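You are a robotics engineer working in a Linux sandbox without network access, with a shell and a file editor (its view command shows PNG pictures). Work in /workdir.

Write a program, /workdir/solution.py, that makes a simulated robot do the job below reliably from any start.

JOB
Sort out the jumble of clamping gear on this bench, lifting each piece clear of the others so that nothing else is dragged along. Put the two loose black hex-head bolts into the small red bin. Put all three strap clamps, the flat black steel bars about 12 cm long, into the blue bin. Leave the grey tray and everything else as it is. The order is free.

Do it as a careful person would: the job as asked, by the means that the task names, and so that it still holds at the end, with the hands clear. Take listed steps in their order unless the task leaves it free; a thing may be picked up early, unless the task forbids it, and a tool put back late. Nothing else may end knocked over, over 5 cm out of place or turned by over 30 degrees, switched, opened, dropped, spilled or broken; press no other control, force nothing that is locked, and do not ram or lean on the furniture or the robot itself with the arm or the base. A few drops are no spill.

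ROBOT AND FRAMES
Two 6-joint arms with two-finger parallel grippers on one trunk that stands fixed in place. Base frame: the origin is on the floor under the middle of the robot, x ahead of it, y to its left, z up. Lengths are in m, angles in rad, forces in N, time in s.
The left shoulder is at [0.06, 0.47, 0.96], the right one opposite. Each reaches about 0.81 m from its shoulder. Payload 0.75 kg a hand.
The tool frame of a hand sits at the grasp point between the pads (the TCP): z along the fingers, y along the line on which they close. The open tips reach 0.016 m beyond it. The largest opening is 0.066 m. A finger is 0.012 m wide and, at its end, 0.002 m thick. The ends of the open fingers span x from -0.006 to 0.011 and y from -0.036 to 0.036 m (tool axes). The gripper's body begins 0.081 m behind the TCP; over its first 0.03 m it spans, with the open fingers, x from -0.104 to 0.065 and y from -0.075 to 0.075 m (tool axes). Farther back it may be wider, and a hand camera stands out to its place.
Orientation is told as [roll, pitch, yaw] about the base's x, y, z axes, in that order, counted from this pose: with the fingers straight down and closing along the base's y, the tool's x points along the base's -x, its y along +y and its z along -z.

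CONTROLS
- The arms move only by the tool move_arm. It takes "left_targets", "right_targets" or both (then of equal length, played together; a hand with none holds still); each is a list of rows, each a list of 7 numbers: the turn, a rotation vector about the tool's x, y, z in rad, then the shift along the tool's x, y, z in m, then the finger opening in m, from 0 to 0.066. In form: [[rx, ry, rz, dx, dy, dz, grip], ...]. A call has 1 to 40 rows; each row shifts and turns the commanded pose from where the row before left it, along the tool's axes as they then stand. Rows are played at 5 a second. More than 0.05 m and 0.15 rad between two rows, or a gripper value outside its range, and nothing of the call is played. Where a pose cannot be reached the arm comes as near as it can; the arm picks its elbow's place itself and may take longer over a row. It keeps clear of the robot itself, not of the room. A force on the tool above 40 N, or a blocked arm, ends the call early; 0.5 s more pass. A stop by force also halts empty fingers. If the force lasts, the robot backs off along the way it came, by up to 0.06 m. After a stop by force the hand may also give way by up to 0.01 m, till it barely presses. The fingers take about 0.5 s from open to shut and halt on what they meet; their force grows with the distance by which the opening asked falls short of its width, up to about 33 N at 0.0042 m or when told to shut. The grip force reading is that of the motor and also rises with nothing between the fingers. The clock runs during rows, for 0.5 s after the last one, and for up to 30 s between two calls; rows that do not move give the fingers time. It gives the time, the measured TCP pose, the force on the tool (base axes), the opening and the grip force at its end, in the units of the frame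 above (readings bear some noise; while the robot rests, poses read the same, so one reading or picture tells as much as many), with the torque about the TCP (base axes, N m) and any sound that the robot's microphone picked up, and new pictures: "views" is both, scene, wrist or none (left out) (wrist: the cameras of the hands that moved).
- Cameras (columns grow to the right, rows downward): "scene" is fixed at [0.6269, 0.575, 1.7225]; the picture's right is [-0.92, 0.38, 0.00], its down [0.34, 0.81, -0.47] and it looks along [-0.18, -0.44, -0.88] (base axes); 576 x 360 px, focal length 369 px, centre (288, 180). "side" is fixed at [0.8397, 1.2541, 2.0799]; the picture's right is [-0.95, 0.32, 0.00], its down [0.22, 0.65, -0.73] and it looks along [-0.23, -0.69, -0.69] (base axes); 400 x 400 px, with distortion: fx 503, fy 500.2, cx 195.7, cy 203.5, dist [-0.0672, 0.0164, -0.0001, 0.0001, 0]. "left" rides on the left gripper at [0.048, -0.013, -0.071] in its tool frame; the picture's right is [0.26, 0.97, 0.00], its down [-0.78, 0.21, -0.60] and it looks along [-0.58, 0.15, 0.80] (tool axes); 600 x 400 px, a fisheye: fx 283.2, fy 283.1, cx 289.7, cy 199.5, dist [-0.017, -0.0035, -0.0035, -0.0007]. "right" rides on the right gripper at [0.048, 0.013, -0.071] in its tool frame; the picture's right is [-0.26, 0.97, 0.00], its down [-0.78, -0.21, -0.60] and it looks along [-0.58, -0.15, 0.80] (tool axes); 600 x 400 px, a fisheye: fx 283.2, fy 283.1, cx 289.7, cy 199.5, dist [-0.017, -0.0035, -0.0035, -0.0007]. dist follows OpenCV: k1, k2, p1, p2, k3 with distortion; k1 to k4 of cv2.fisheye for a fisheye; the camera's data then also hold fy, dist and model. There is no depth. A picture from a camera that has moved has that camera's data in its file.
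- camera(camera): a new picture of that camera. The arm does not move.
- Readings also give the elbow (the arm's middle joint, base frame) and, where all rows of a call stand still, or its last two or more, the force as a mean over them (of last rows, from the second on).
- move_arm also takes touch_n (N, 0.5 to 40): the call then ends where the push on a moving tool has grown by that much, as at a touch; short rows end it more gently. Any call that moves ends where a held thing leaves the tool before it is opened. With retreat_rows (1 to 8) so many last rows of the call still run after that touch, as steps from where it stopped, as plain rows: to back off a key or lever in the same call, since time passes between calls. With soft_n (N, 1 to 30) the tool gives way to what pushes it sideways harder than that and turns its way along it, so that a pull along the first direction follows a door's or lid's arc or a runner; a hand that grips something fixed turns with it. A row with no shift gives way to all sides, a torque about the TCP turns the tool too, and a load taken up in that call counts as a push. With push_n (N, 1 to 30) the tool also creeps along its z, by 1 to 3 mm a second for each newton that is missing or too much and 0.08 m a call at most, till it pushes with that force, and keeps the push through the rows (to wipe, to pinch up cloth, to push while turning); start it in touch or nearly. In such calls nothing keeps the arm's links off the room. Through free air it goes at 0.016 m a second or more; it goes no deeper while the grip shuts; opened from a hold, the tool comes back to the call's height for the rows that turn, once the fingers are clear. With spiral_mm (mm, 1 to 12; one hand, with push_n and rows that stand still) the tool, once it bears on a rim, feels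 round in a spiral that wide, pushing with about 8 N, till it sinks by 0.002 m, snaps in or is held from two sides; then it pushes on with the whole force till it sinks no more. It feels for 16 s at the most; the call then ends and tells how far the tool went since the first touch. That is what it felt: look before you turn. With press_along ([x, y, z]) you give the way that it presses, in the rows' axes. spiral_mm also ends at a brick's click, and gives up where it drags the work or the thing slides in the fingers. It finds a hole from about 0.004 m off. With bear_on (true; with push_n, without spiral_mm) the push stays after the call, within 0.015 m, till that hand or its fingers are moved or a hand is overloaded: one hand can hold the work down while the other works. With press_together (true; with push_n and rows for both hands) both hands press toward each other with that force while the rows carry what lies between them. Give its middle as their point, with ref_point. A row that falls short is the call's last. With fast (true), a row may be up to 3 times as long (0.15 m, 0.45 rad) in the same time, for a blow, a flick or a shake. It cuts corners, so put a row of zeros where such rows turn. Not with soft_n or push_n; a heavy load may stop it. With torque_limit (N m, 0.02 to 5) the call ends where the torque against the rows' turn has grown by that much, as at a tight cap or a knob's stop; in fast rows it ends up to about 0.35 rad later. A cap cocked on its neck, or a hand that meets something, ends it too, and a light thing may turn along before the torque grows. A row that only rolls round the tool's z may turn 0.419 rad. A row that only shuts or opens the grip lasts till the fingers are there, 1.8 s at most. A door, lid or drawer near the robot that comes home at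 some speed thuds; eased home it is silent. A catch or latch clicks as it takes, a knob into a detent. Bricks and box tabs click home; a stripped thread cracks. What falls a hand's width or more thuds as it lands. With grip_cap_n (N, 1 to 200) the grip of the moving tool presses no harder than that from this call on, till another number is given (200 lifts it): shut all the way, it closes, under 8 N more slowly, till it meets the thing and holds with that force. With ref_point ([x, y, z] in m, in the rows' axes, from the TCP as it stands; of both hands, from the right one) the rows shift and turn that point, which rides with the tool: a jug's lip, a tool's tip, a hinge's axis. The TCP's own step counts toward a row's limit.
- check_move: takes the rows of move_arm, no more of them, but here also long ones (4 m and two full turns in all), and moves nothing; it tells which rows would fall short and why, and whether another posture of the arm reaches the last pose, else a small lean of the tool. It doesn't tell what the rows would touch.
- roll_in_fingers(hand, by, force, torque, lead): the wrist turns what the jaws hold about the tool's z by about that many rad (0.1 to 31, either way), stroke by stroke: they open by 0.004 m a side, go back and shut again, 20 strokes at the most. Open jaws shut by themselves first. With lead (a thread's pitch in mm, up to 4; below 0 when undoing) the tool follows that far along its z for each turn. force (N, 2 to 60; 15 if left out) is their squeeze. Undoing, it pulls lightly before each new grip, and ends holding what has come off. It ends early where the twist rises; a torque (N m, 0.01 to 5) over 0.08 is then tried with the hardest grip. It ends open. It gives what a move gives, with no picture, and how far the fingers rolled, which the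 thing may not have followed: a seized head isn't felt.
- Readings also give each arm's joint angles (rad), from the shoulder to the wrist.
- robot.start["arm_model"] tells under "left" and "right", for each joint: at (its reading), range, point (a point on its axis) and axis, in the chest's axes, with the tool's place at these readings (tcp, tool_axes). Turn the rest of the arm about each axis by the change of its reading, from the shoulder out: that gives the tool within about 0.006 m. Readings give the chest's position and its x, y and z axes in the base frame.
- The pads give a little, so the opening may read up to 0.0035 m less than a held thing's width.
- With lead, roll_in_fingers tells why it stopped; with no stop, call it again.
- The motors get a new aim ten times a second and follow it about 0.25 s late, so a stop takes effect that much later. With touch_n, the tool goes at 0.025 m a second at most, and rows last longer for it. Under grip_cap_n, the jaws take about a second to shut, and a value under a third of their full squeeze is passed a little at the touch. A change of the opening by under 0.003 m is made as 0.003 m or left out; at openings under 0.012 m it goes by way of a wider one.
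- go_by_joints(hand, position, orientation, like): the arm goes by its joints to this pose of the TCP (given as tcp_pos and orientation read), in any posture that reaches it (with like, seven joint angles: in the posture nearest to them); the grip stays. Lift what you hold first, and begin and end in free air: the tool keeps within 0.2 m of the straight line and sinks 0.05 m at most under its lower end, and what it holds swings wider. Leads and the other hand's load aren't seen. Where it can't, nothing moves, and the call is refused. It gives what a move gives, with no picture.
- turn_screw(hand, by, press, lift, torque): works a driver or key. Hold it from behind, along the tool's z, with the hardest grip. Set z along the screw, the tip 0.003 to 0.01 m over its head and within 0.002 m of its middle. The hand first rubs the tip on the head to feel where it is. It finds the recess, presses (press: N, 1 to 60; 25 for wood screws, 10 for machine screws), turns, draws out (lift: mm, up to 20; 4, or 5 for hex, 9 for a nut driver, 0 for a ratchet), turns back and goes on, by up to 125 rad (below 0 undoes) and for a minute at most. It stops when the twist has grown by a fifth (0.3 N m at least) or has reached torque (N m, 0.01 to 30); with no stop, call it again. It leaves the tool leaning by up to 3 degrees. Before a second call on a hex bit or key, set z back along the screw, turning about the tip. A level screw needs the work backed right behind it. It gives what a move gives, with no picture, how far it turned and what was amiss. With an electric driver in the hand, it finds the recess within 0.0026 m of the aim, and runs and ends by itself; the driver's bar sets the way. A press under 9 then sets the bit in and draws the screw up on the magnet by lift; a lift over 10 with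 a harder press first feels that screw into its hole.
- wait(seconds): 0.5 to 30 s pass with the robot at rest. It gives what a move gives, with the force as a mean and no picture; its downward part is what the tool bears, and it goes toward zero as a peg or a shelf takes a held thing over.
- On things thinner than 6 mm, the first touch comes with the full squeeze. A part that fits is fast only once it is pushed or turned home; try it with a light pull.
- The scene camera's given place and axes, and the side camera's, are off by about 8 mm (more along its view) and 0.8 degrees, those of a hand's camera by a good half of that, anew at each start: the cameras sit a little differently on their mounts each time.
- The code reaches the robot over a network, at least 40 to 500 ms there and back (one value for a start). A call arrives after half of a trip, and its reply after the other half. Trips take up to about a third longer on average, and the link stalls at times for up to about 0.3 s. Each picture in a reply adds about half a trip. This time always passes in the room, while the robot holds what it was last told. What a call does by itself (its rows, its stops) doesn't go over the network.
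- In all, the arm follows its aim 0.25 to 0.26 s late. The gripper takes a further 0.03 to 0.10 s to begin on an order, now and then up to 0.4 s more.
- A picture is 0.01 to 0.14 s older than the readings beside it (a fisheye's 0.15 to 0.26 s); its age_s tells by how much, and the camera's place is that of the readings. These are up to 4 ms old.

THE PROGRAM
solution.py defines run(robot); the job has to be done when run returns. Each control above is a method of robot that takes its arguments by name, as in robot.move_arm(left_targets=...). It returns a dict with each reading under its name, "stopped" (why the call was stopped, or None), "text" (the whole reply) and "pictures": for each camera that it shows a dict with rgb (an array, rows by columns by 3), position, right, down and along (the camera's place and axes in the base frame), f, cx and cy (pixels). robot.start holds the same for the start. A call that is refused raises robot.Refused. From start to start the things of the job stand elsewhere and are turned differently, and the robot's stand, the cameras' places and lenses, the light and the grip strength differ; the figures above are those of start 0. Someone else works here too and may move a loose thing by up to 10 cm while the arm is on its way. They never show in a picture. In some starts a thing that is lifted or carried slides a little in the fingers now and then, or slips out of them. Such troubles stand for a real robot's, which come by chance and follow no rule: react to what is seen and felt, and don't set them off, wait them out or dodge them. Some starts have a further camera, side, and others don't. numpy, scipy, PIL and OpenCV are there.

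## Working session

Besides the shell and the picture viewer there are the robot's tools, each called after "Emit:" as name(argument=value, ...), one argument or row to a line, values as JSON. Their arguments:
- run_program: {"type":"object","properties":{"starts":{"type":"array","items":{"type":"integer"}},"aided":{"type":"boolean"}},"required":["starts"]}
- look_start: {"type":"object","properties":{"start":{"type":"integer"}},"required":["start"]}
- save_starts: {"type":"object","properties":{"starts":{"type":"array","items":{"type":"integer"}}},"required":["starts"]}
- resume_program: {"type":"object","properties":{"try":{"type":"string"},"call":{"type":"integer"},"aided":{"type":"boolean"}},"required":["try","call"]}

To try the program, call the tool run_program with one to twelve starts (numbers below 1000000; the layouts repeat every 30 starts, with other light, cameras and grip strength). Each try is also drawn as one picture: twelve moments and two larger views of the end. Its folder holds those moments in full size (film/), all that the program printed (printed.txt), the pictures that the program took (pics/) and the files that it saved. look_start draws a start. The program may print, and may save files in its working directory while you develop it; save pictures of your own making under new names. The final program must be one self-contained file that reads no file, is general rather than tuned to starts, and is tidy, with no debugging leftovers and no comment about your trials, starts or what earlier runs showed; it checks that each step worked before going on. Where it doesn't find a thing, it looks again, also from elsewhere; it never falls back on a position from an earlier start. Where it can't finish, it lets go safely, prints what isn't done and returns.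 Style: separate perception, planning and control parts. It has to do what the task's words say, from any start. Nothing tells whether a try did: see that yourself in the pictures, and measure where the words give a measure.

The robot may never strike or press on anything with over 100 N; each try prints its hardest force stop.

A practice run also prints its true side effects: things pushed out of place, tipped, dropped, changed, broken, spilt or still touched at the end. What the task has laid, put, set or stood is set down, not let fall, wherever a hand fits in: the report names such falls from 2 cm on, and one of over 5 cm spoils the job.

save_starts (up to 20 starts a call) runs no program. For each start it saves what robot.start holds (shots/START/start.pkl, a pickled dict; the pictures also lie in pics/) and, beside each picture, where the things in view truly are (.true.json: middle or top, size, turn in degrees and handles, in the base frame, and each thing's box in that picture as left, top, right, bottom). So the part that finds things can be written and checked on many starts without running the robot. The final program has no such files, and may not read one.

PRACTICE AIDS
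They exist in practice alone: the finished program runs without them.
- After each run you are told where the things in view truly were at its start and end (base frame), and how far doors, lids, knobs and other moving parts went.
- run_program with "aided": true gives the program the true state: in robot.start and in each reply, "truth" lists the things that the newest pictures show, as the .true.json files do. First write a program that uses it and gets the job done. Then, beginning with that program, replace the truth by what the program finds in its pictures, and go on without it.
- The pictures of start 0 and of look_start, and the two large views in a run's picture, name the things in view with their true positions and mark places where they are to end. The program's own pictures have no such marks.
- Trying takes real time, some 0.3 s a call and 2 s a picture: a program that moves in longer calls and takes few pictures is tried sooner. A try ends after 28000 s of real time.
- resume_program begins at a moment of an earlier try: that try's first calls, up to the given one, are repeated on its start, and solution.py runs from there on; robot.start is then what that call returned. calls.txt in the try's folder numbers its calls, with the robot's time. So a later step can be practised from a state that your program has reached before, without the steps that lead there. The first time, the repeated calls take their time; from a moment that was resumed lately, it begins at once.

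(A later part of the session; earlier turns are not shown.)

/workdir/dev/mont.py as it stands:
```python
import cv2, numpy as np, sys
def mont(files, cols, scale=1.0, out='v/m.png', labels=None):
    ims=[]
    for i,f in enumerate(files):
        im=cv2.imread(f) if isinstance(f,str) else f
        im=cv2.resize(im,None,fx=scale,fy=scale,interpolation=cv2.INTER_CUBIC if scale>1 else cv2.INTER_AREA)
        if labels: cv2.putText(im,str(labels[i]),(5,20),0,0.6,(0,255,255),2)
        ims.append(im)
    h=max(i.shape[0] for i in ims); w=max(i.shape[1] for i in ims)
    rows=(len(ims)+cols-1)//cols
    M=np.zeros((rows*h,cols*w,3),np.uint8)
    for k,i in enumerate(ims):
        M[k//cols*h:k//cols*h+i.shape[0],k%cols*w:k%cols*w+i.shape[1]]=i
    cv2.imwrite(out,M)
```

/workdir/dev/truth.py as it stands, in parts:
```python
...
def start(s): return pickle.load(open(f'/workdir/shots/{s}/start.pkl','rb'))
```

View /workdir/v/a.png

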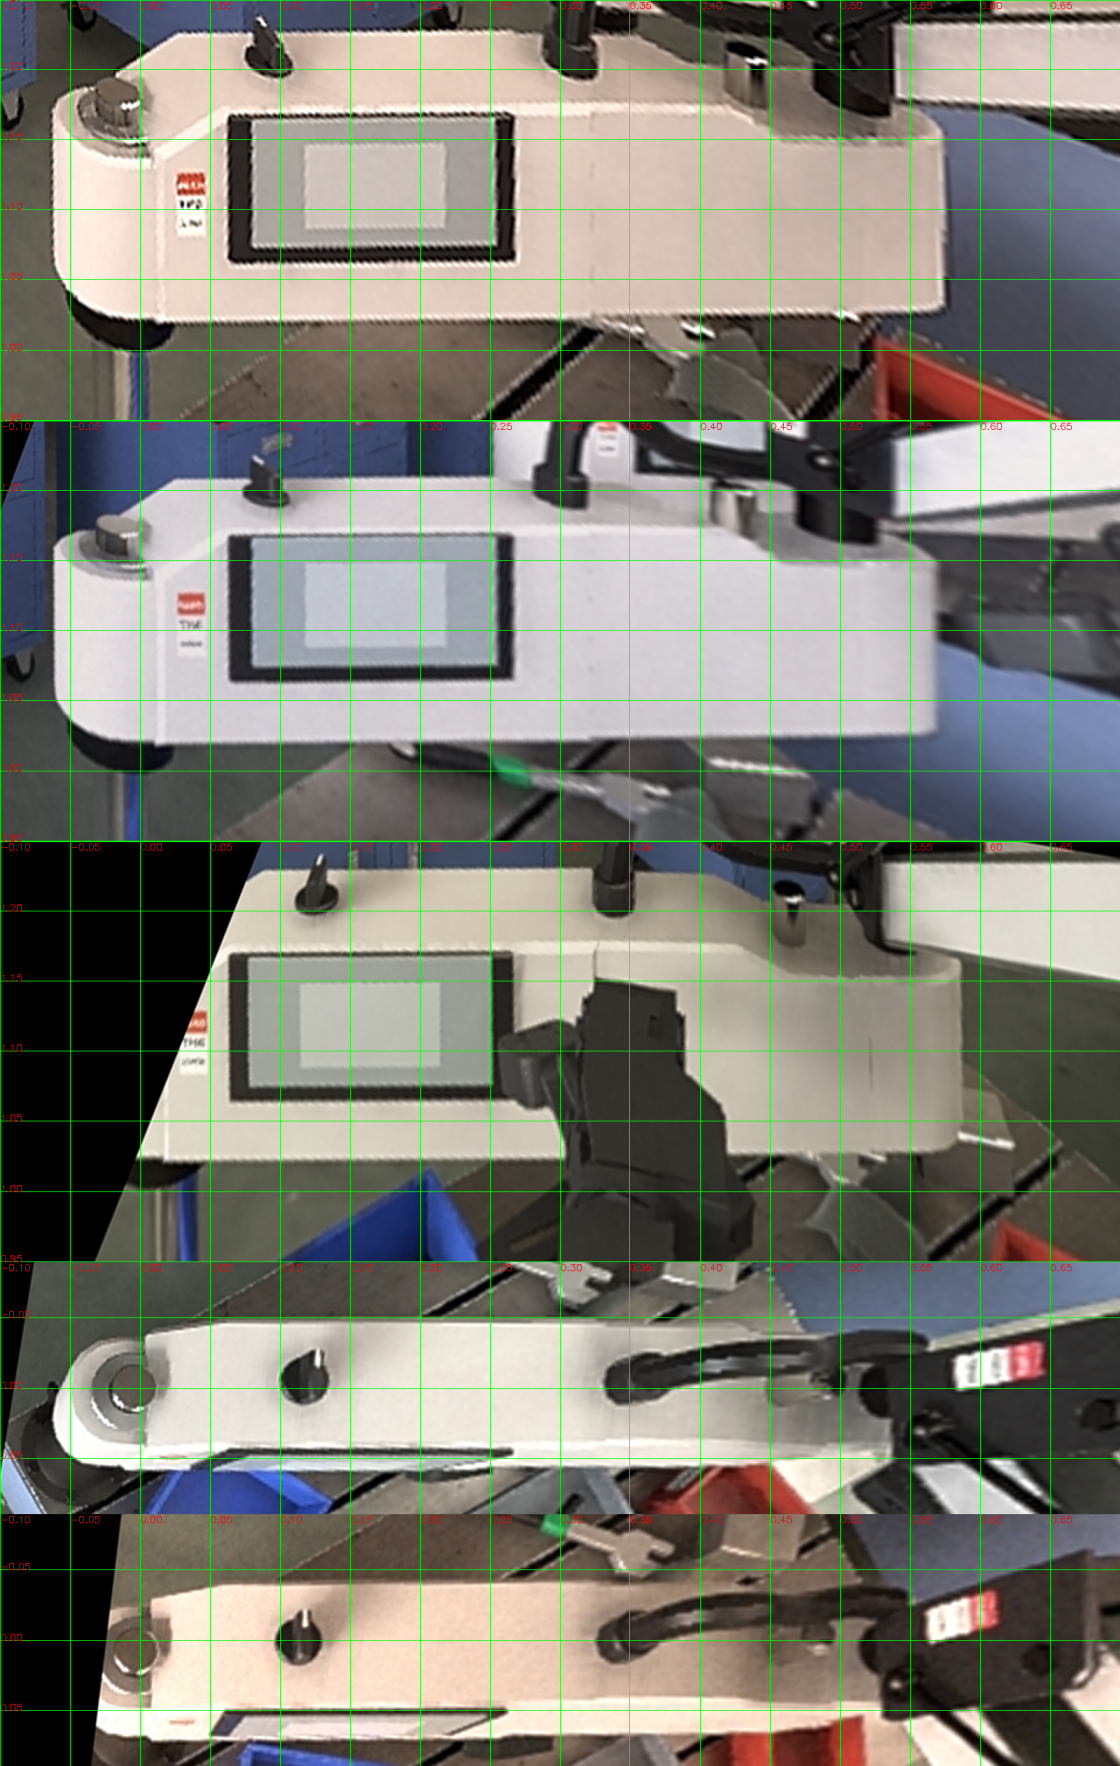

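```bash
cd /workdir; cat > dev/base_explore.py <<'E'
import numpy as np, pickle
from scipy.spatial.transform import Rotation as Rot
DOWN=np.diag([-1.,1,-1])
def ori(rpy): return Rot.from_euler('xyz',rpy).as_matrix()@DOWN
LOG=[]
def log(tag,r):
    LOG.append((tag,r)); pickle.dump(LOG,open('log.pkl','wb'))
class Arm:
    def __init__(s,robot,side):
        s.robot=robot; s.side=side; s.last=robot.start; s.sync(); s.grip=0.066
    def read(s): return np.array(s.last[s.side+'_tcp_pos']),ori(s.last[s.side+'_orientation'])
    def sync(s): s.p,s.R=s.read()
    def go(s,p=None,R=None,grip=None,step=0.02,hold=0,tag='',**kw):
        p=s.p if p is None else np.array(p,float); R=s.R if R is None else R
        if grip is not None: s.grip=grip
        rv=Rot.from_matrix(s.R.T@R).as_rotvec()
        n=int(max(1,np.ceil(np.linalg.norm(p-s.p)/step),np.ceil(np.linalg.norm(rv)/0.12)))
        rows=[];Rk=s.R
        for k in range(n):
            rows.append([*(rv/n),*(Rk.T@(p-s.p)/n),s.grip]); Rk=Rk@Rot.from_rotvec(rv/n).as_matrix()
        rows+=[[0]*6+[s.grip]]*hold
        rows=[[float(v) for v in r] for r in rows]
        s.last=r=s.robot.move_arm(**{s.side+'_targets':rows},**kw); s.p,s.R=p,R
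        mp,mR=s.read()
        print(tag,s.side,'t',r['t'],'cmd',p.round(4),'err mm',((mp-p)*1e3).round(1),'deg',np.degrees(Rot.from_matrix(mR@R.T).as_rotvec()).round(1),'F',r[s.side+'_contact_force'],r[s.side+'_moment'],'w',r[s.side+'_gripper_width'],r[s.side+'_grasp_force'],r['stopped'])
        log(tag,r); return r
    def look(s,tag='look'):
        r=s.robot.camera(camera=s.side); log(tag,r); return r
E
cat dev/base_explore.py > solution.py; cat >> solution.py <<'E'
def run(robot):
    log('start',robot.start)
    L=Arm(robot,'left'); R=Arm(robot,'right')
    R.go([0.33,-0.30,1.0],ori([0,0,0])); print(R.look()['text'])
    R.go([0.38,-0.25,0.90]); R.look()
    R.go([0.33,-0.35,1.0]);
    for i in range(3): R.go()
    print(R.last['text'])
    for p,y in [([0.36,0.03,0.93],0),([0.38,0.03,0.86],0),([0.38,-0.07,0.85],0),([0.40,0.03,0.86],-0.5),([0.43,0.13,0.87],-1.57),([0.45,0.18,0.85],-1.57),([0.44,0.03,0.87],0),([0.44,-0.03,0.86],1.57),([0.44,-0.1,0.85],1.57),([0.44,0.03,0.87],0),([0.46,0.05,0.87],-1.57),([0.52,0.07,0.85],-3.0)]:
        L.go(p,ori([0,0,y]),hold=2); L.look()
    log('scene',robot.camera(camera='scene')); log('side',robot.camera(camera='side'))
    L.go([0.42,0.2,0.92],ori([0,0,-1.57]))
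    log('scene',robot.camera(camera='scene')); log('side',robot.camera(camera='side'))
    L.go([0.56,0.28,0.89],ori([0,0,0]),hold=2); L.look()
    L.go([0.61,0.28,0.885],ori([0,0,0]),hold=2); L.look()
    for g in (0.045,0.02,0):
        L.go(grip=g,hold=3); L.look()
E
```

```text
(no output)
```

Emit:
run_program(
  starts=[0],
  aided=true,
)

```text
start 0: the program ran to its end; ended at 57 s after 47 calls; force stops 0; side effects: none; picture: runs/003_start0/film.png
truly, at the start (base frame, m): long hex bolt middle [0.425, -0.085, 0.791], turned -120.0 degrees; reject bin middle [0.435, -0.23, 0.806], turned -171.0 degrees; long hex bolt middle [0.488, -0.08, 0.791], turned -70.0 degrees; strap clamp middle [0.474, 0.097, 0.799], turned 180.0 degrees; parts bin middle [0.64, 0.284, 0.812], turned -160.0 degrees; strap clamp middle [0.425, 0.024, 0.799], turned -90.0 degrees; strap clamp middle [0.488, 0.024, 0.799], turned -90.0 degrees; report tray middle [0.455, -0.01, 0.793], turned -90.0 degrees; first bench front tapping arm elbow middle [0.559, -0.105, 1.24], turned to -0.0 degrees (shut -64.0, open 236.0); first bench front tapping arm gas spring rod middle [0.504, -0.016, 1.283], turned to -0.0 degrees (shut -80.0, open 80.0); first bench front tapping arm lower bar middle [0.343, 0.0, 1.335], turned to -0.0 degrees (shut 9.0, open -56.0); empty tap holder middle [0.445, 0.39, 0.813], turned 180.0 degrees; empty tap holder middle [0.04, 0.149, 1.273], turned -180.0 degrees; first bench front tapping arm gas spring middle [0.413, 0.029, 1.385], slid to -0.0 (shut -0.12, open 0.12); first bench front tapping arm housing middle [0.707, 0.145, 1.095], turned to 0.0 degrees (shut -110.0, open 110.0); first bench front tapping arm chuck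 middle [0.04, 0.149, 1.31], turned to -0.0 degrees (shut 0.0, open 360.0)
truly, at the end (base frame, m): long hex bolt middle [0.425, -0.085, 0.791], turned -120.0 degrees; reject bin middle [0.435, -0.23, 0.806], turned -171.0 degrees; long hex bolt middle [0.488, -0.08, 0.791], turned -70.0 degrees; strap clamp middle [0.474, 0.097, 0.799], turned 180.0 degrees; parts bin middle [0.64, 0.284, 0.812], turned -160.0 degrees; strap clamp middle [0.425, 0.024, 0.799], turned -90.0 degrees; strap clamp middle [0.488, 0.024, 0.799], turned -90.0 degrees; empty tap holder middle [0.445, 0.39, 0.813], turned 180.0 degrees; first bench front tapping arm housing middle [0.707, 0.145, 1.095], turned to 0.0 degrees (shut -110.0, open 110.0); first bench front tapping arm power switch middle [0.783, 0.28, 1.19], turned to 0.0 degrees (shut 0.0, open 90.0); first bench left drawer middle [0.5, 0.216, 0.602], slid to 0.0 (shut 0.0, open 0.38); setting block middle [0.675, -0.34, 0.802], turned -132.0 degrees; shop rag middle [0.667, -0.001, 0.787], its own corners [[0.715, 0.032, 0.777], [0.635, -0.011, 0.777], [0.57, -0.04, 0.777], [0.742, -0.05, 0.777]], 49% lying open; first bench rear tapping arm housing middle [0.67, -0.57, 1.095], turned to 0.0 degrees (shut -110.0, open 110.0); first bench front tapping arm elbow middle [0.559, -0.105, 1.24], turned to -0.0 degrees (shut -64.0, open 236.0); shop rag middle [0.667, -0.209, 0.789], its own corners [[0.706, -0.14, 0.787], [0.62, -0.192, 0.777], [0.695, -0.28, 0.777], [0.611, -0.197, 0.777]], 40% lying open
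truly, parts that move: first bench front tapping arm elbow turns from -64 (shut) to 236 (open) degrees: -0 at the start, -0 to -0 on the way, -0 at the end; first bench front tapping arm gas spring rod turns from -80 (shut) to 80 (open) degrees: -0 at the start, -0 to -0 on the way, -0 at the end; first bench front tapping arm lower bar turns from 9 (shut) to -56 (open) degrees: -0 at the start, -0 to -0 on the way, -0 at the end; first bench front tapping arm gas spring slides from -120 (shut) to 120 (open) mm: -0 at the start, -0 to -0 on the way, -0 at the end; first bench front tapping arm housing turns from -110 (shut) to 110 (open) degrees: 0 at the start, 0 to 0 on the way, 0 at the end; first bench front tapping arm chuck turns from 0 (shut) to 360 (open) degrees: -0 at the start, -0 to -0 on the way, -0 at the end; first bench right drawer slides from 0 (shut) to 380 (open) mm: 0 at the start, 0 to 0 on the way, 0 at the end; first bench left drawer slides from 0 (shut) to 380 (open) mm: 0 at the start, 0 to 0 on the way, 0 at the end
12.1 cmd [0.36 0.03 0.93] err mm [1.4 1.5 3.7] deg [-0.2 -0.2  0.1] F [-13.5, 20.0, -4.4] [-0.31, -0.29, -0.03] w 0.0659 0.2 None
 left t 14.0 cmd [0.38 0.03 0.86] err mm [ 0.5 -2.3  8.2] deg [-0.3 -0.3  0.1] F [-2.1, 1.5, 5.1] [0.43, 0.22, 0.03] w 0.0659 0.0 None
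 left t 15.5 cmd [ 0.38 -0.07  0.85] err mm [ 1.7 35.   6.2] deg [-0.1 -0.2  0.1] F [-6.0, 10.0, 1.7] [-0.24, -0.22, -0.04] w 0.0659 0.1 None
 left t 17.9 cmd [0.4  0.03 0.86] err mm [ -3.6  37.3 -11.5] deg [1.4 1.1 0.1] F [15.9, -21.1, -2.5] [0.31, 0.3, 0.03] w 0.0659 0.1 None
 left t 20.8 cmd [0.43 0.13 0.87] err mm [-3.7 35.9 -9.9] deg [ 0.9  1.2 -0. ] F [16.7, -12.9, -3.8] [0.3, 0.32, 0.01] w 0.0659 0.1 None
 left t 22.5 cmd [0.45 0.18 0.85] err mm [-4.2 35.8 -9.4] deg [ 0.6  1.4 -0.1] F [15.9, -12.3, -4.3] [0.34, 0.34, 0.0] w 0.0659 0.1 None
 left t 26.4 cmd [0.44 0.03 0.87] err mm [ 1.2 38.1  5.8] deg [-0.4  0.1  0. ] F [-17.9, 19.4, -1.4] [-0.3, -0.36, -0.02] w 0.0659 0.0 None
 left t 29.9 cmd [ 0.44 -0.03  0.86] err mm [ 0.9 39.7  5.8] deg [-0.4 -0.2 -3.3] F [-8.3, 11.5, 1.0] [-0.3, -0.28, -0.05] w 0.0659 0.0 None
 left t 30.9 cmd [ 0.44 -0.1   0.85] err mm [  0.9 109.5  15.9] deg [-0.4 -0.2 -3.3] F [-7.5, 10.4, 0.8] [-0.24, -0.31, -0.04] w 0.0659 0.0 None
 left t 34.8 cmd [0.44 0.03 0.87] err mm [  1.8 108.3  -1.2] deg [ 0.9  1.5 -3.1] F [17.8, -16.5, -3.4] [0.23, 0.3, 0.03] w 0.0659 0.1 None
 left t 38.7 cmd [0.46 0.05 0.87] err mm [  2.1 108.3   2.5] deg [ 0.4  1.1 -3.1] F [-1.7, 1.2, -2.6] [0.04, 0.18, 0.06] w 0.0659 0.0 None
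 left t 42.2 cmd [0.52 0.07 0.85] err mm [  5.  102.   14.6] deg [-0.4  0.1 -3.1] F [-22.1, 13.3, -1.2] [-0.28, -0.3, 0.05] w 0.0659 0.0 None
 left t 45.6 cmd [0.42 0.2  0.92] err mm [ 13.8 107.7   2.7] deg [-0.3  1.3 -3.7] F [16.0, -6.9, 0.1] [0.06, 0.32, 0.01] w 0.0659 0.1 None
 left t 49.7 cmd [0.56 0.28 0.89] err mm [16.1 99.3 11.1] deg [-0.8  0.  -3.5] F [-20.8, 3.6, -2.0] [0.05, -0.11, -0.05] w 0.0659 0.0 None
 left t 51.4 cmd [0.61  0.28  0.885] err mm [17.4 97.7 11.3] deg [-0.9  0.  -3.1] F [-31.0, 4.1, -3.6] [0.0, -0.39, 0.03] w 0.0659 0.1 None
 left t 53.1 cmd [0.61  0.28  0.885] err mm [17.7 97.8 11.2] deg [-1.   0.  -3.1] F [-19.9, 2.7, -0.2] [0.03, -0.26, 0.05] w 0.0451 0.0 None
 left t 54.9 cmd [0.61  0.28  0.885] err mm [17.8 97.8 11.2] deg [-1.1  0.  -3.1] F [-21.0, 2.5, -2.1] [0.06, -0.22, 0.04] w 0.02 0.1 None
 left t 56.6 cmd [0.61  0.28  0.885] err mm [17.8 98.4 10.7] deg [-0.9  0.  -3.1] F [4.7, -1.5, 3.8] [0.03, 0.39, -0.03] w 0.0 26.2 None
```

```bash
cd /workdir; ls runs/003_start0 runs/003_start0/pics | head -60; python3 - <<'E'
import pickle,numpy as np
L=pickle.load(open('/workdir/runs/003_start0/log.pkl','rb'))
for i,(t,r) in enumerate(L):
    extra=[l for l in r['text'].split('\n') if not l.startswith(('t:','left_','right_','chest'))]
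    print(i,t,r.get('t'),r.get('left_tcp_pos'),r.get('left_joint angles'),list(r['pictures']),extra)
print(L[2][1].keys()); print(L[1][1].keys())
E
grep cmd runs/003_start0/printed.txt | head -7
```

```text
runs/003_start0:
calls.txt
film
film.png
log.pkl
pics
printed.txt
solution.py

runs/003_start0/pics:
000_left.json
000_left.png
000_right.json
000_right.png
000_scene.json
000_scene.png
000_side.json
000_side.png
002_right.json
002_right.png
004_right.json
004_right.png
012_left.json
012_left.png
014_left.json
014_left.png
016_left.json
016_left.png
019_left.json
019_left.png
021_left.json
021_left.png
023_left.json
023_left.png
026_left.json
026_left.png
028_left.json
028_left.png
030_left.json
030_left.png
033_left.json
033_left.png
035_left.json
035_left.png
038_left.json
038_left.png
039_scene.json
039_scene.png
040_side.json
040_side.png
042_scene.json
042_scene.png
043_side.json
043_side.png
045_left.json
045_left.png
048_left.json
048_left.png
050_left.json
050_left.png
0 start 0.0 [0.3179, 0.1571, 1.0343] [0.881, 0.164, 0.0, 1.447, 0.0, 1.541, 0.881] ['scene', 'right', 'left', 'side'] []
1  2.4 [0.3179, 0.1571, 1.0343] [0.881, 0.164, 0.0, 1.447, 0.0, 1.541, 0.881] [] ["right joints allow a turn about the tool's z of: [2.443, -3.491]"]
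2 look None None None ['right'] ['taken']
3  4.5 [0.3179, 0.1571, 1.0344] [0.881, 0.164, 0.0, 1.447, 0.0, 1.543, 0.881] [] ["right joints allow a turn about the tool's z of: [2.443, -3.665]"]
4 look None None None ['right'] ['taken']
5  6.8 [0.3179, 0.1571, 1.0344] [0.881, 0.164, 0.0, 1.447, 0.0, 1.543, 0.881] [] ["right joints allow a turn about the tool's z of: [2.618, -3.316]"]
6  7.7 [0.3179, 0.1571, 1.0344] [0.881, 0.164, 0.0, 1.445, 0.0, 1.543, 0.881] [] ["right joints allow a turn about the tool's z of: [2.618, -3.316]"]
7  8.5 [0.3179, 0.1571, 1.0344] [0.881, 0.164, 0.0, 1.445, 0.0, 1.543, 0.881] [] ["right joints allow a turn about the tool's z of: [2.618, -3.316]"]
8  9.3 [0.3179, 0.1571, 1.0344] [0.881, 0.164, 0.0, 1.445, 0.0, 1.543, 0.881] [] ["right joints allow a turn about the tool's z of: [2.618, -3.316]"]
9  12.1 [0.3614, 0.0315, 0.9337] [0.969, 0.667, 0.0, 0.99, -0.002, 1.48, 0.97] [] ["left joints allow a turn about the tool's z of: [4.014, -2.094]"]
10 look None None None ['left'] ['taken']
11  14.0 [0.3805, 0.0277, 0.8682] [0.944, 0.775, 0.0, 1.014, 0.0, 1.347, 0.946] [] ["left joints allow a turn about the tool's z of: [4.014, -2.094]"]
12 look None None None ['left'] ['taken']
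13  15.5 [0.3817, -0.035, 0.8562] [1.004, 1.185, 0.0, 0.257, -0.002, 1.696, 1.005] [] ['left hand out of reach, approached as far as the arm can: row 4 (row 4: joint 2 at its end (1 is at the shoulder); short by 0.003 m and 0.0 rad)', "left joints allow a turn about the tool's z of: [4.014, -1.92]"]
14 look None None None ['left'] ['taken']
15  17.9 [0.3964, 0.0673, 0.8485] [0.874, 0.738, 0.0, 1.15, 0.0, 1.285, 0.377] [] ["left joints allow a turn about the tool's z of: [3.316, -2.618]"]
16 look None None None ['left'] ['taken']
17  20.8 [0.4263, 0.1659, 0.8601] [0.693, 0.553, 0.0, 1.445, 0.002, 1.169, -0.88] [] ["left joints allow a turn about the tool's z of: [2.094, -3.84]"]
18 look None None None ['left'] ['taken']
19  22.5 [0.4458, 0.2158, 0.8406] [0.581, 0.539, 0.0, 1.541, 0.003, 1.087, -0.991] [] ["left joints allow a turn about the tool's z of: [1.92, -4.014]"]
20 look None None None ['left'] ['taken']
21  26.4 [0.4412, 0.0681, 0.8758] [0.81, 0.803, 0.0, 0.934, 0.007, 1.4, 0.808] [] ["left joints allow a turn about the tool's z of: [3.84, -2.094]"]
22 look None None None ['left'] ['taken']
23  29.9 [0.4409, 0.0097, 0.8658] [0.88, 1.159, 0.0, 0.278, 0.003, 1.696, 2.393] [] ['left hand out of reach, approached as far as the arm can: row 14 (row 14: joint 2 at its end (1 is at the shoulder); short by 0.004 m and 0.052 rad)', "left joints allow a turn about the tool's z of: [5.411, -0.524]"]
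24 look None None None ['left'] ['taken']
25  30.9 [0.4409, 0.0095, 0.8659] [0.88, 1.161, 0.0, 0.276, 0.003, 1.696, 2.393] [] ['left hand out of reach, approached as far as the arm can: row 1 (row 1: joint 2 at its end (1 is at the shoulder); short by 0.017 m and 0.0 rad)', "left joints allow a turn about the tool's z of: [5.411, -0.524]"]
26 look None None None ['left'] ['taken']
27  34.8 [0.4418, 0.1383, 0.8688] [0.714, 0.644, 0.0, 1.251, 0.005, 1.276, 0.658] [] ["left joints allow a turn about the tool's z of: [3.665, -2.269]"]
28 look None None None ['left'] ['taken']
29  38.7 [0.4621, 0.1583, 0.8725] [0.658, 0.641, 0.0, 1.244, 0.005, 1.276, -0.97] [] ["left joints allow a turn about the tool's z of: [2.094, -4.014]"]
30 look None None None ['left'] ['taken']
31  42.2 [0.525, 0.172, 0.8646] [0.567, 0.806, 0.0, 0.969, 0.007, 1.363, -2.489] [] ["left joints allow a turn about the tool's z of: [0.524, -5.411]"]
32 look None None None ['left'] ['taken']
33 scene None None None ['scene'] ['taken']
34 side None None None ['side'] ['taken']
35  45.6 [0.4338, 0.3077, 0.9227] [0.405, 0.257, 0.0, 1.7, 0.012, 1.206, -1.234] [] ["left joints allow a turn about the tool's z of: [1.745, -4.189]"]
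36 scene None None None ['scene'] ['taken']
37 side None None None ['side'] ['taken']
38  49.7 [0.5761, 0.3793, 0.9011] [0.169, 0.656, 0.0, 1.119, 0.014, 1.367, 0.105] [] ["left joints allow a turn about the tool's z of: [3.142, -2.967]"]
39 look None None None ['left'] ['taken']
40  51.4 [0.6274, 0.3777, 0.8963] [0.157, 0.92, 0.0, 0.646, 0.016, 1.576, 0.101] [] ["left joints allow a turn about the tool's z of: [3.142, -2.967]"]
41 look None None None ['left'] ['taken']
42  53.1 [0.6277, 0.3778, 0.8962] [0.155, 0.922, 0.0, 0.642, 0.017, 1.576, 0.101] [] ["left joints allow a turn about the tool's z of: [3.142, -2.967]"]
43 look None None None ['left'] ['taken']
44  54.9 [0.6278, 0.3778, 0.8962] [0.154, 0.922, 0.0, 0.642, 0.019, 1.578, 0.099] [] ["left joints allow a turn about the tool's z of: [3.142, -2.967]"]
45 look None None None ['left'] ['taken']
46  56.6 [0.6278, 0.3784, 0.8957] [0.154, 0.922, 0.0, 0.642, 0.017, 1.576, 0.099] [] ["left joints allow a turn about the tool's z of: [3.142, -2.967]"]
47 look None None None ['left'] ['taken']
dict_keys(['stopped', 'text', 'taken', 'truth', 'pictures'])
dict_keys(['stopped', 'text', 't', 'left_tcp_pos', 'left_orientation', 'left_contact_force', 'left_moment', 'left_gripper_width', 'left_grasp_force', 'left_joint angles', 'left_elbow', 'right_tcp_pos', 'right_orientation', 'right_contact_force', 'right_moment', 'right_gripper_width', 'right_grasp_force', 'right_joint angles', 'right_elbow', "right joints allow a turn about the tool's z of", 'chest position', 'chest axes', 'truth', 'pictures'])
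 right t 2.4 cmd [ 0.33 -0.3   1.  ] err mm [ 1.8  1.8 -3.5] deg [-0.1  0.9 -0.1] F [13.5, 8.6, 3.2] [-0.28, 0.28, 0.04] w 0.0659 0.1 None
 right t 4.5 cmd [ 0.38 -0.25  0.9 ] err mm [-3.3 -3.7  3.8] deg [ 0.3  0.2 -0.2] F [-12.1, -9.6, 0.4] [-0.28, 0.33, 0.04] w 0.0659 0.0 None
 right t 6.8 cmd [ 0.33 -0.35  1.  ] err mm [ 3.5  2.5 -3.5] deg [ 0.4  0.4 -0. ] F [13.3, 7.3, 0.7] [0.11, -0.38, -0.01] w 0.0659 0.0 None
 right t 7.7 cmd [ 0.33 -0.35  1.  ] err mm [ 2.9  2.1 -3.3] deg [ 0.3  0.5 -0. ] F [12.6, 6.3, 1.4] [0.06, -0.43, -0.04] w 0.0659 0.0 None
 right t 8.5 cmd [ 0.33 -0.35  1.  ] err mm [ 2.7  2.  -3.4] deg [ 0.3  0.5 -0.1] F [12.7, 6.3, 1.0] [0.09, -0.39, -0.02] w 0.0659 0.0 None
 right t 9.3 cmd [ 0.33 -0.35  1.  ] err mm [ 2.6  1.9 -3.4] deg [ 0.3  0.6 -0.1] F [11.2, 5.3, 0.1] [0.14, -0.41, -0.07] w 0.0659 0.0 None
 left t 12.1 cmd [0.36 0.03 0.93] err mm [1.4 1.5 3.7] deg [-0.2 -0.2  0.1] F [-13.5, 20.0, -4.4] [-0.31, -0.29, -0.03] w 0.0659 0.2 None
```

View /workdir/runs/003_start0/film.png

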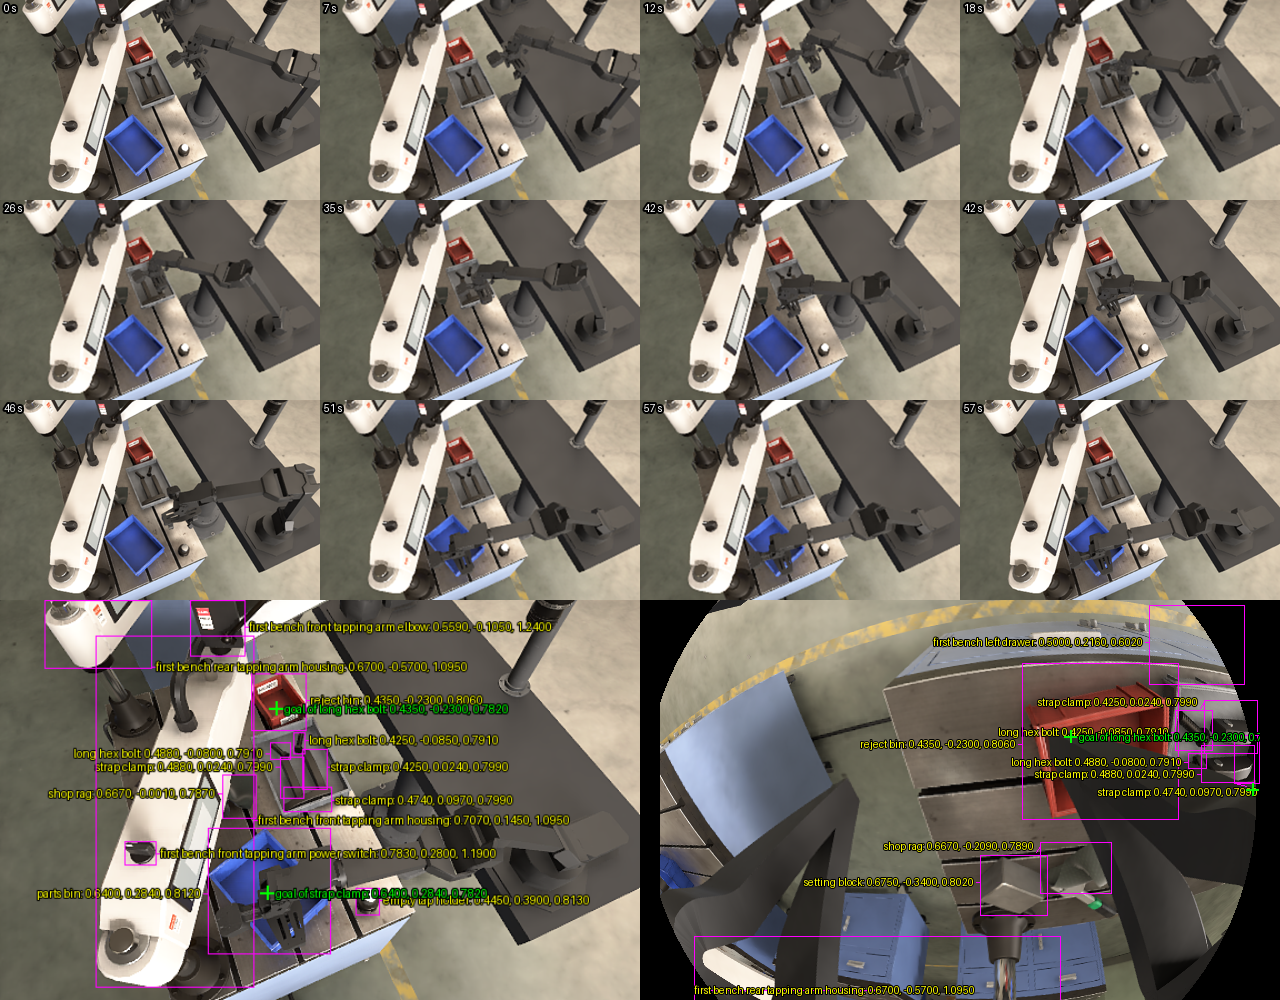

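```bash
cd /workdir; python3 -c "
import sys; sys.path.insert(0,'dev')
from mont import *
k=['012','014','016','021','028','035']
mont(['runs/003_start0/pics/%s_left.png'%c for c in k],2,1.55,'v/a.png',k)
"
```

```text
(no output)
```

View /workdir/v/a.png

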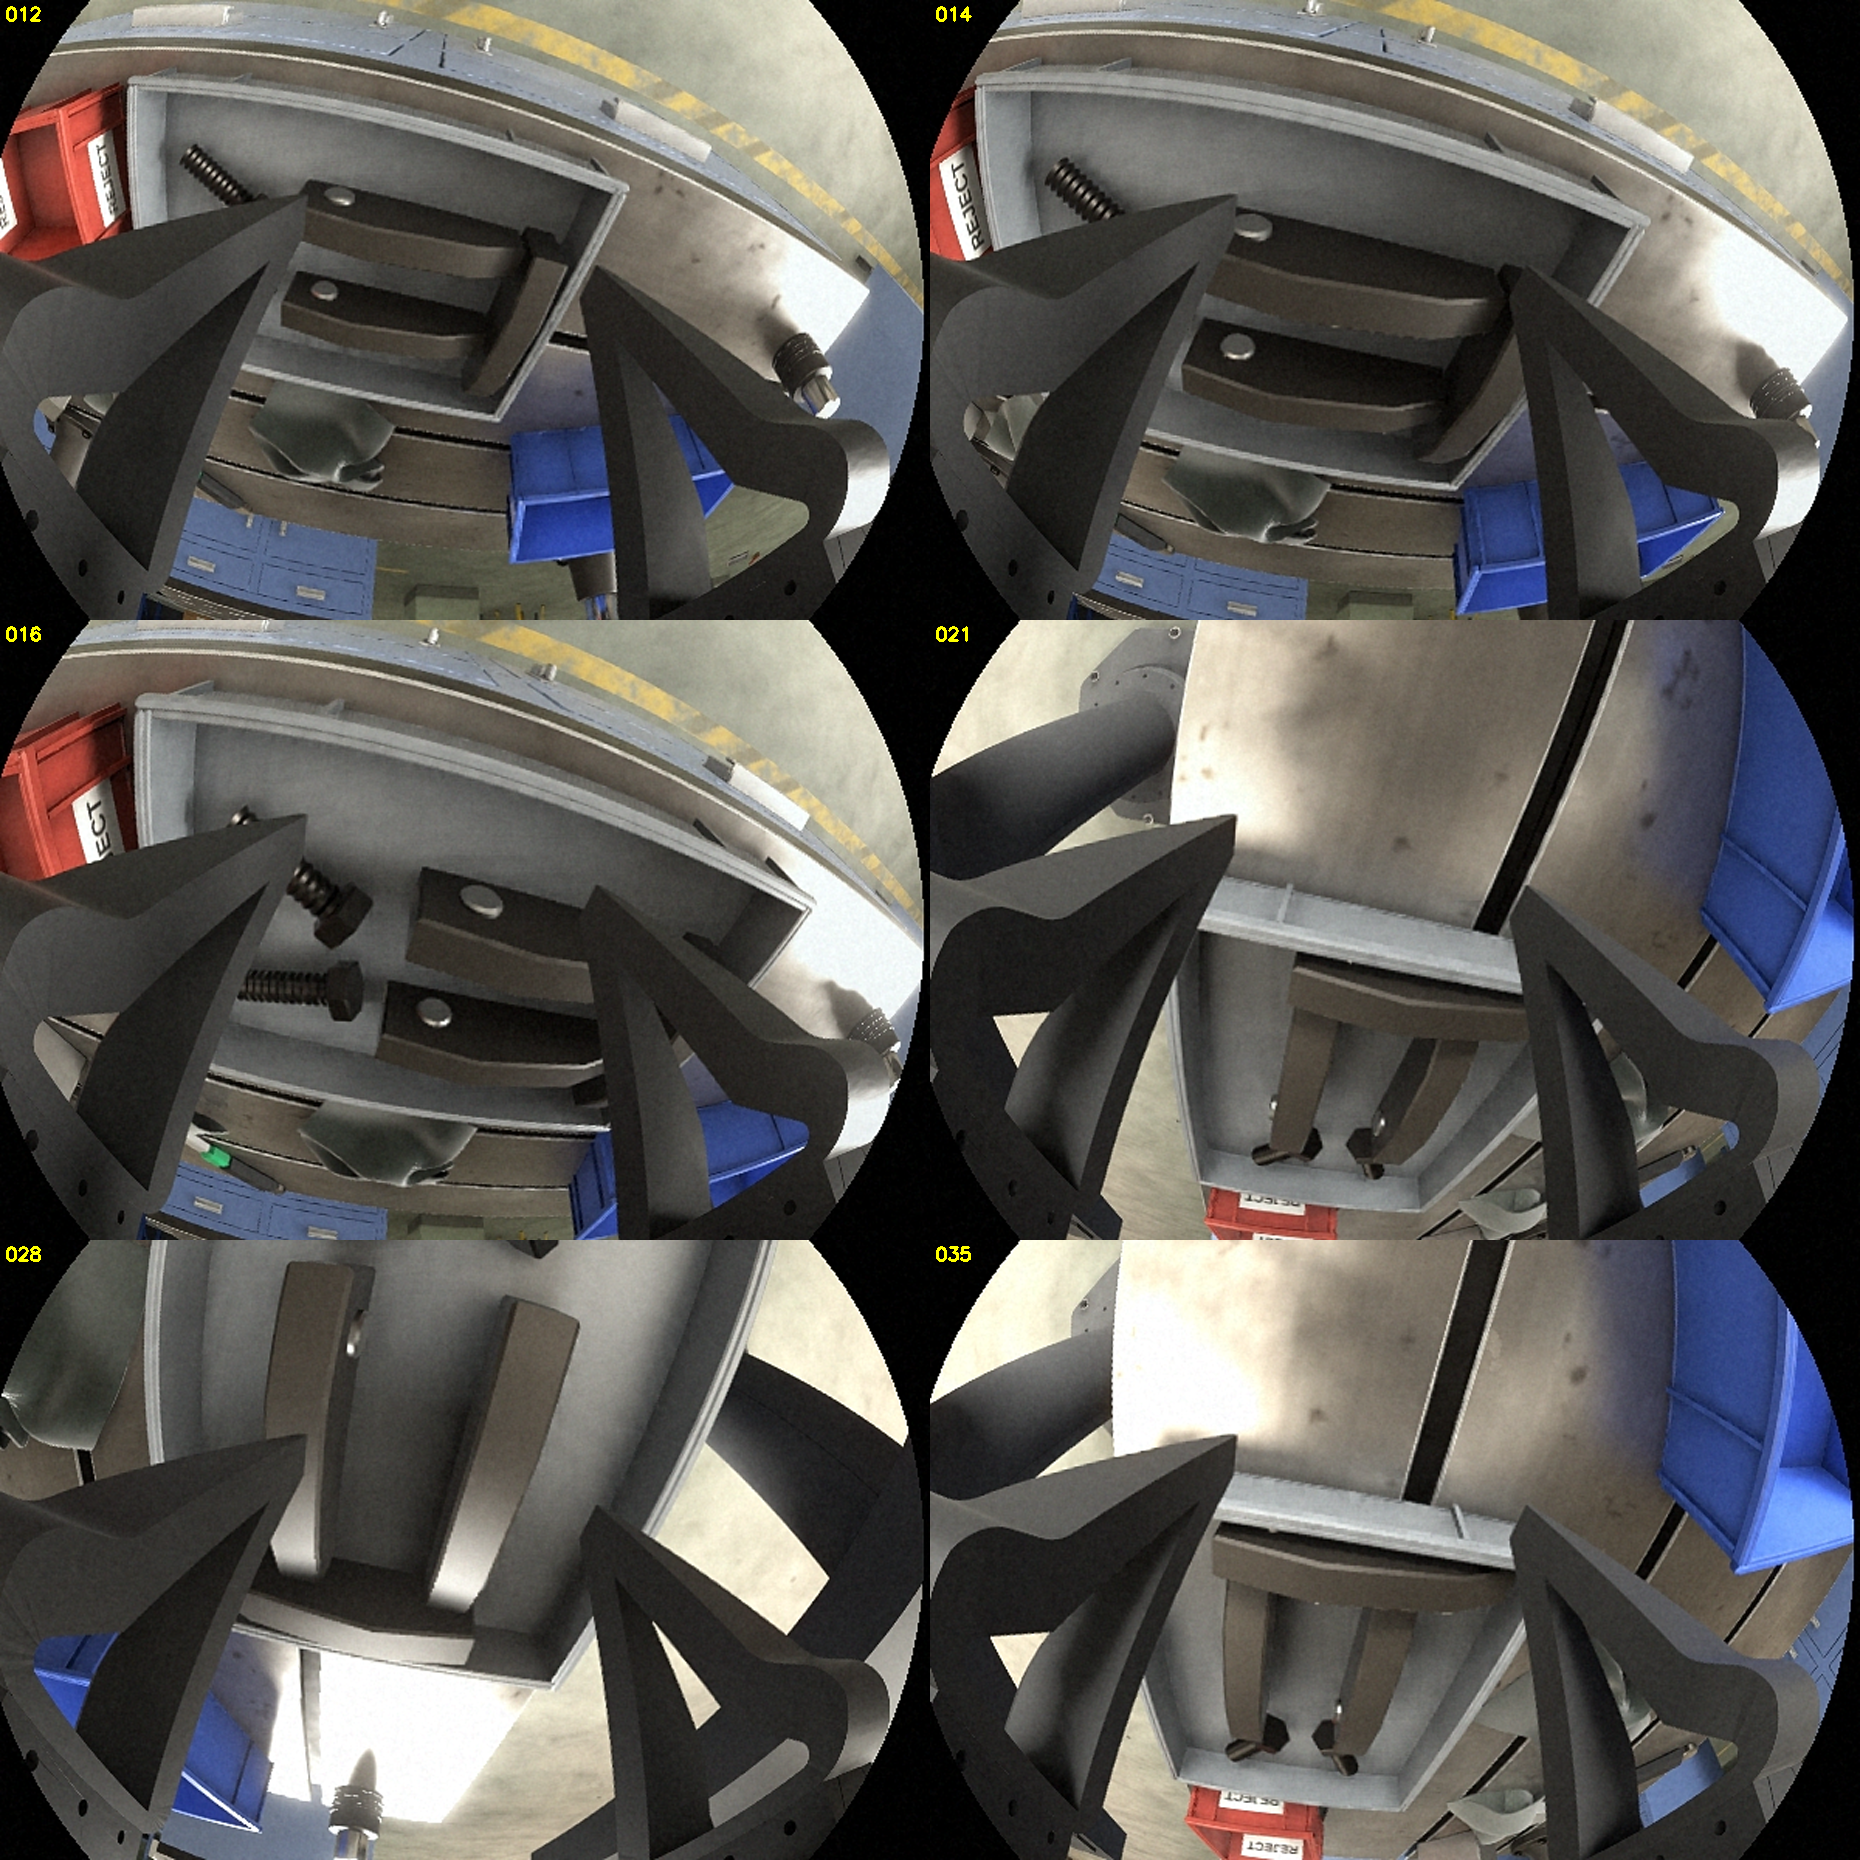

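```bash
cd /workdir; python3 - <<'E'
import sys; sys.path.insert(0,'dev')
from mont import *; from truth import *; from cam import *
DOWN=np.diag([-1.,1,-1])
for s in range(4):
    d=start(s)
    for side in ('left','right'):
        R=Rot.from_euler('xyz',d[side+'_orientation']).as_matrix()@DOWN; c=Cam(d['pictures'][side])
        print(s,side,(R.T@(c.p-d[side+'_tcp_pos'])).round(4),(R.T@c.R).round(3).tolist())
for s in (5,9): d=start(s); print(d['right_orientation'],d['right_joint angles'],d['left_orientation'])
print(np.abs([start(s)[k+'_orientation'] for s in range(30) for k in ('left','right')]).max(1).round(2))
g=lambda f:(255*(cv2.imread(f)/255)**0.6).astype(np.uint8)
def grid(im):
    im=cv2.resize(im,None,fx=1.6,fy=1.6,interpolation=cv2.INTER_CUBIC)
    for x in range(0,600,50): cv2.line(im,(int(x*1.6),0),(int(x*1.6),8),(0,255,0)); cv2.putText(im,str(x),(int(x*1.6),20),0,0.4,(0,0,255))
    for y in range(0,400,50): cv2.line(im,(0,int(y*1.6)),(8,int(y*1.6)),(0,255,0)); cv2.putText(im,str(y),(10,int(y*1.6)),0,0.4,(0,0,255))
    return im
import glob
fs=sorted(glob.glob('runs/003_start0/pics/*_left.png'))[-4:]
mont([grid(g(f)) for f in fs],2,1,'v/a.png')
E
```

```text
0 left [ 0.0485 -0.0118 -0.0703] [[0.256, -0.776, -0.576], [0.967, 0.204, 0.155], [-0.003, -0.596, 0.803]]
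0 right [ 0.0471  0.0117 -0.0704] [[-0.256, -0.776, -0.577], [0.967, -0.208, -0.15], [-0.004, -0.596, 0.803]]
1 left [ 0.0471 -0.0121 -0.0703] [[0.254, -0.775, -0.579], [0.967, 0.205, 0.151], [0.002, -0.598, 0.801]]
1 right [ 0.0483  0.0119 -0.0705] [[-0.258, -0.774, -0.578], [0.966, -0.206, -0.155], [0.001, -0.598, 0.801]]
2 left [ 0.0473 -0.0123 -0.0703] [[0.256, -0.776, -0.576], [0.967, 0.205, 0.153], [-0.001, -0.596, 0.803]]
2 right [ 0.0483  0.012  -0.0704] [[-0.255, -0.776, -0.577], [0.967, -0.205, -0.152], [-0.001, -0.597, 0.802]]
3 left [ 0.0491 -0.0128 -0.0703] [[0.254, -0.775, -0.578], [0.967, 0.204, 0.151], [0.0, -0.598, 0.802]]
3 right [ 0.0472  0.0133 -0.0702] [[-0.257, -0.775, -0.577], [0.966, -0.207, -0.153], [-0.001, -0.597, 0.802]]
[-0.002, 0.007, 0.003] [0.0, -0.387, 0.0, 2.035, -0.002, 1.501, -0.003] [0.007, 0.007, 0.0]
[-0.002, -0.189, 0.0] [0.002, -0.897, 0.0, 2.752, -0.003, 1.098, 0.003] [0.006, 0.009, -0.002]
[0.01 0.01 0.01 0.01 0.01 0.01 0.01 0.01 0.01 0.01 0.01 0.01 0.01 0.01
 0.01 0.01 0.01 0.01 0.01 0.19 0.01 0.01 0.01 0.01 0.01 0.01 0.01 0.01
 0.01 0.01 0.01 0.01 0.01 0.01 0.01 0.01 0.01 0.01 0.01 0.01 0.01 0.01
 0.01 0.01 0.01 0.01 0.01 0.01 0.01 0.01 0.01 0.01 0.01 0.01 0.01 0.01
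 0.01 0.01 0.01 0.01]
```

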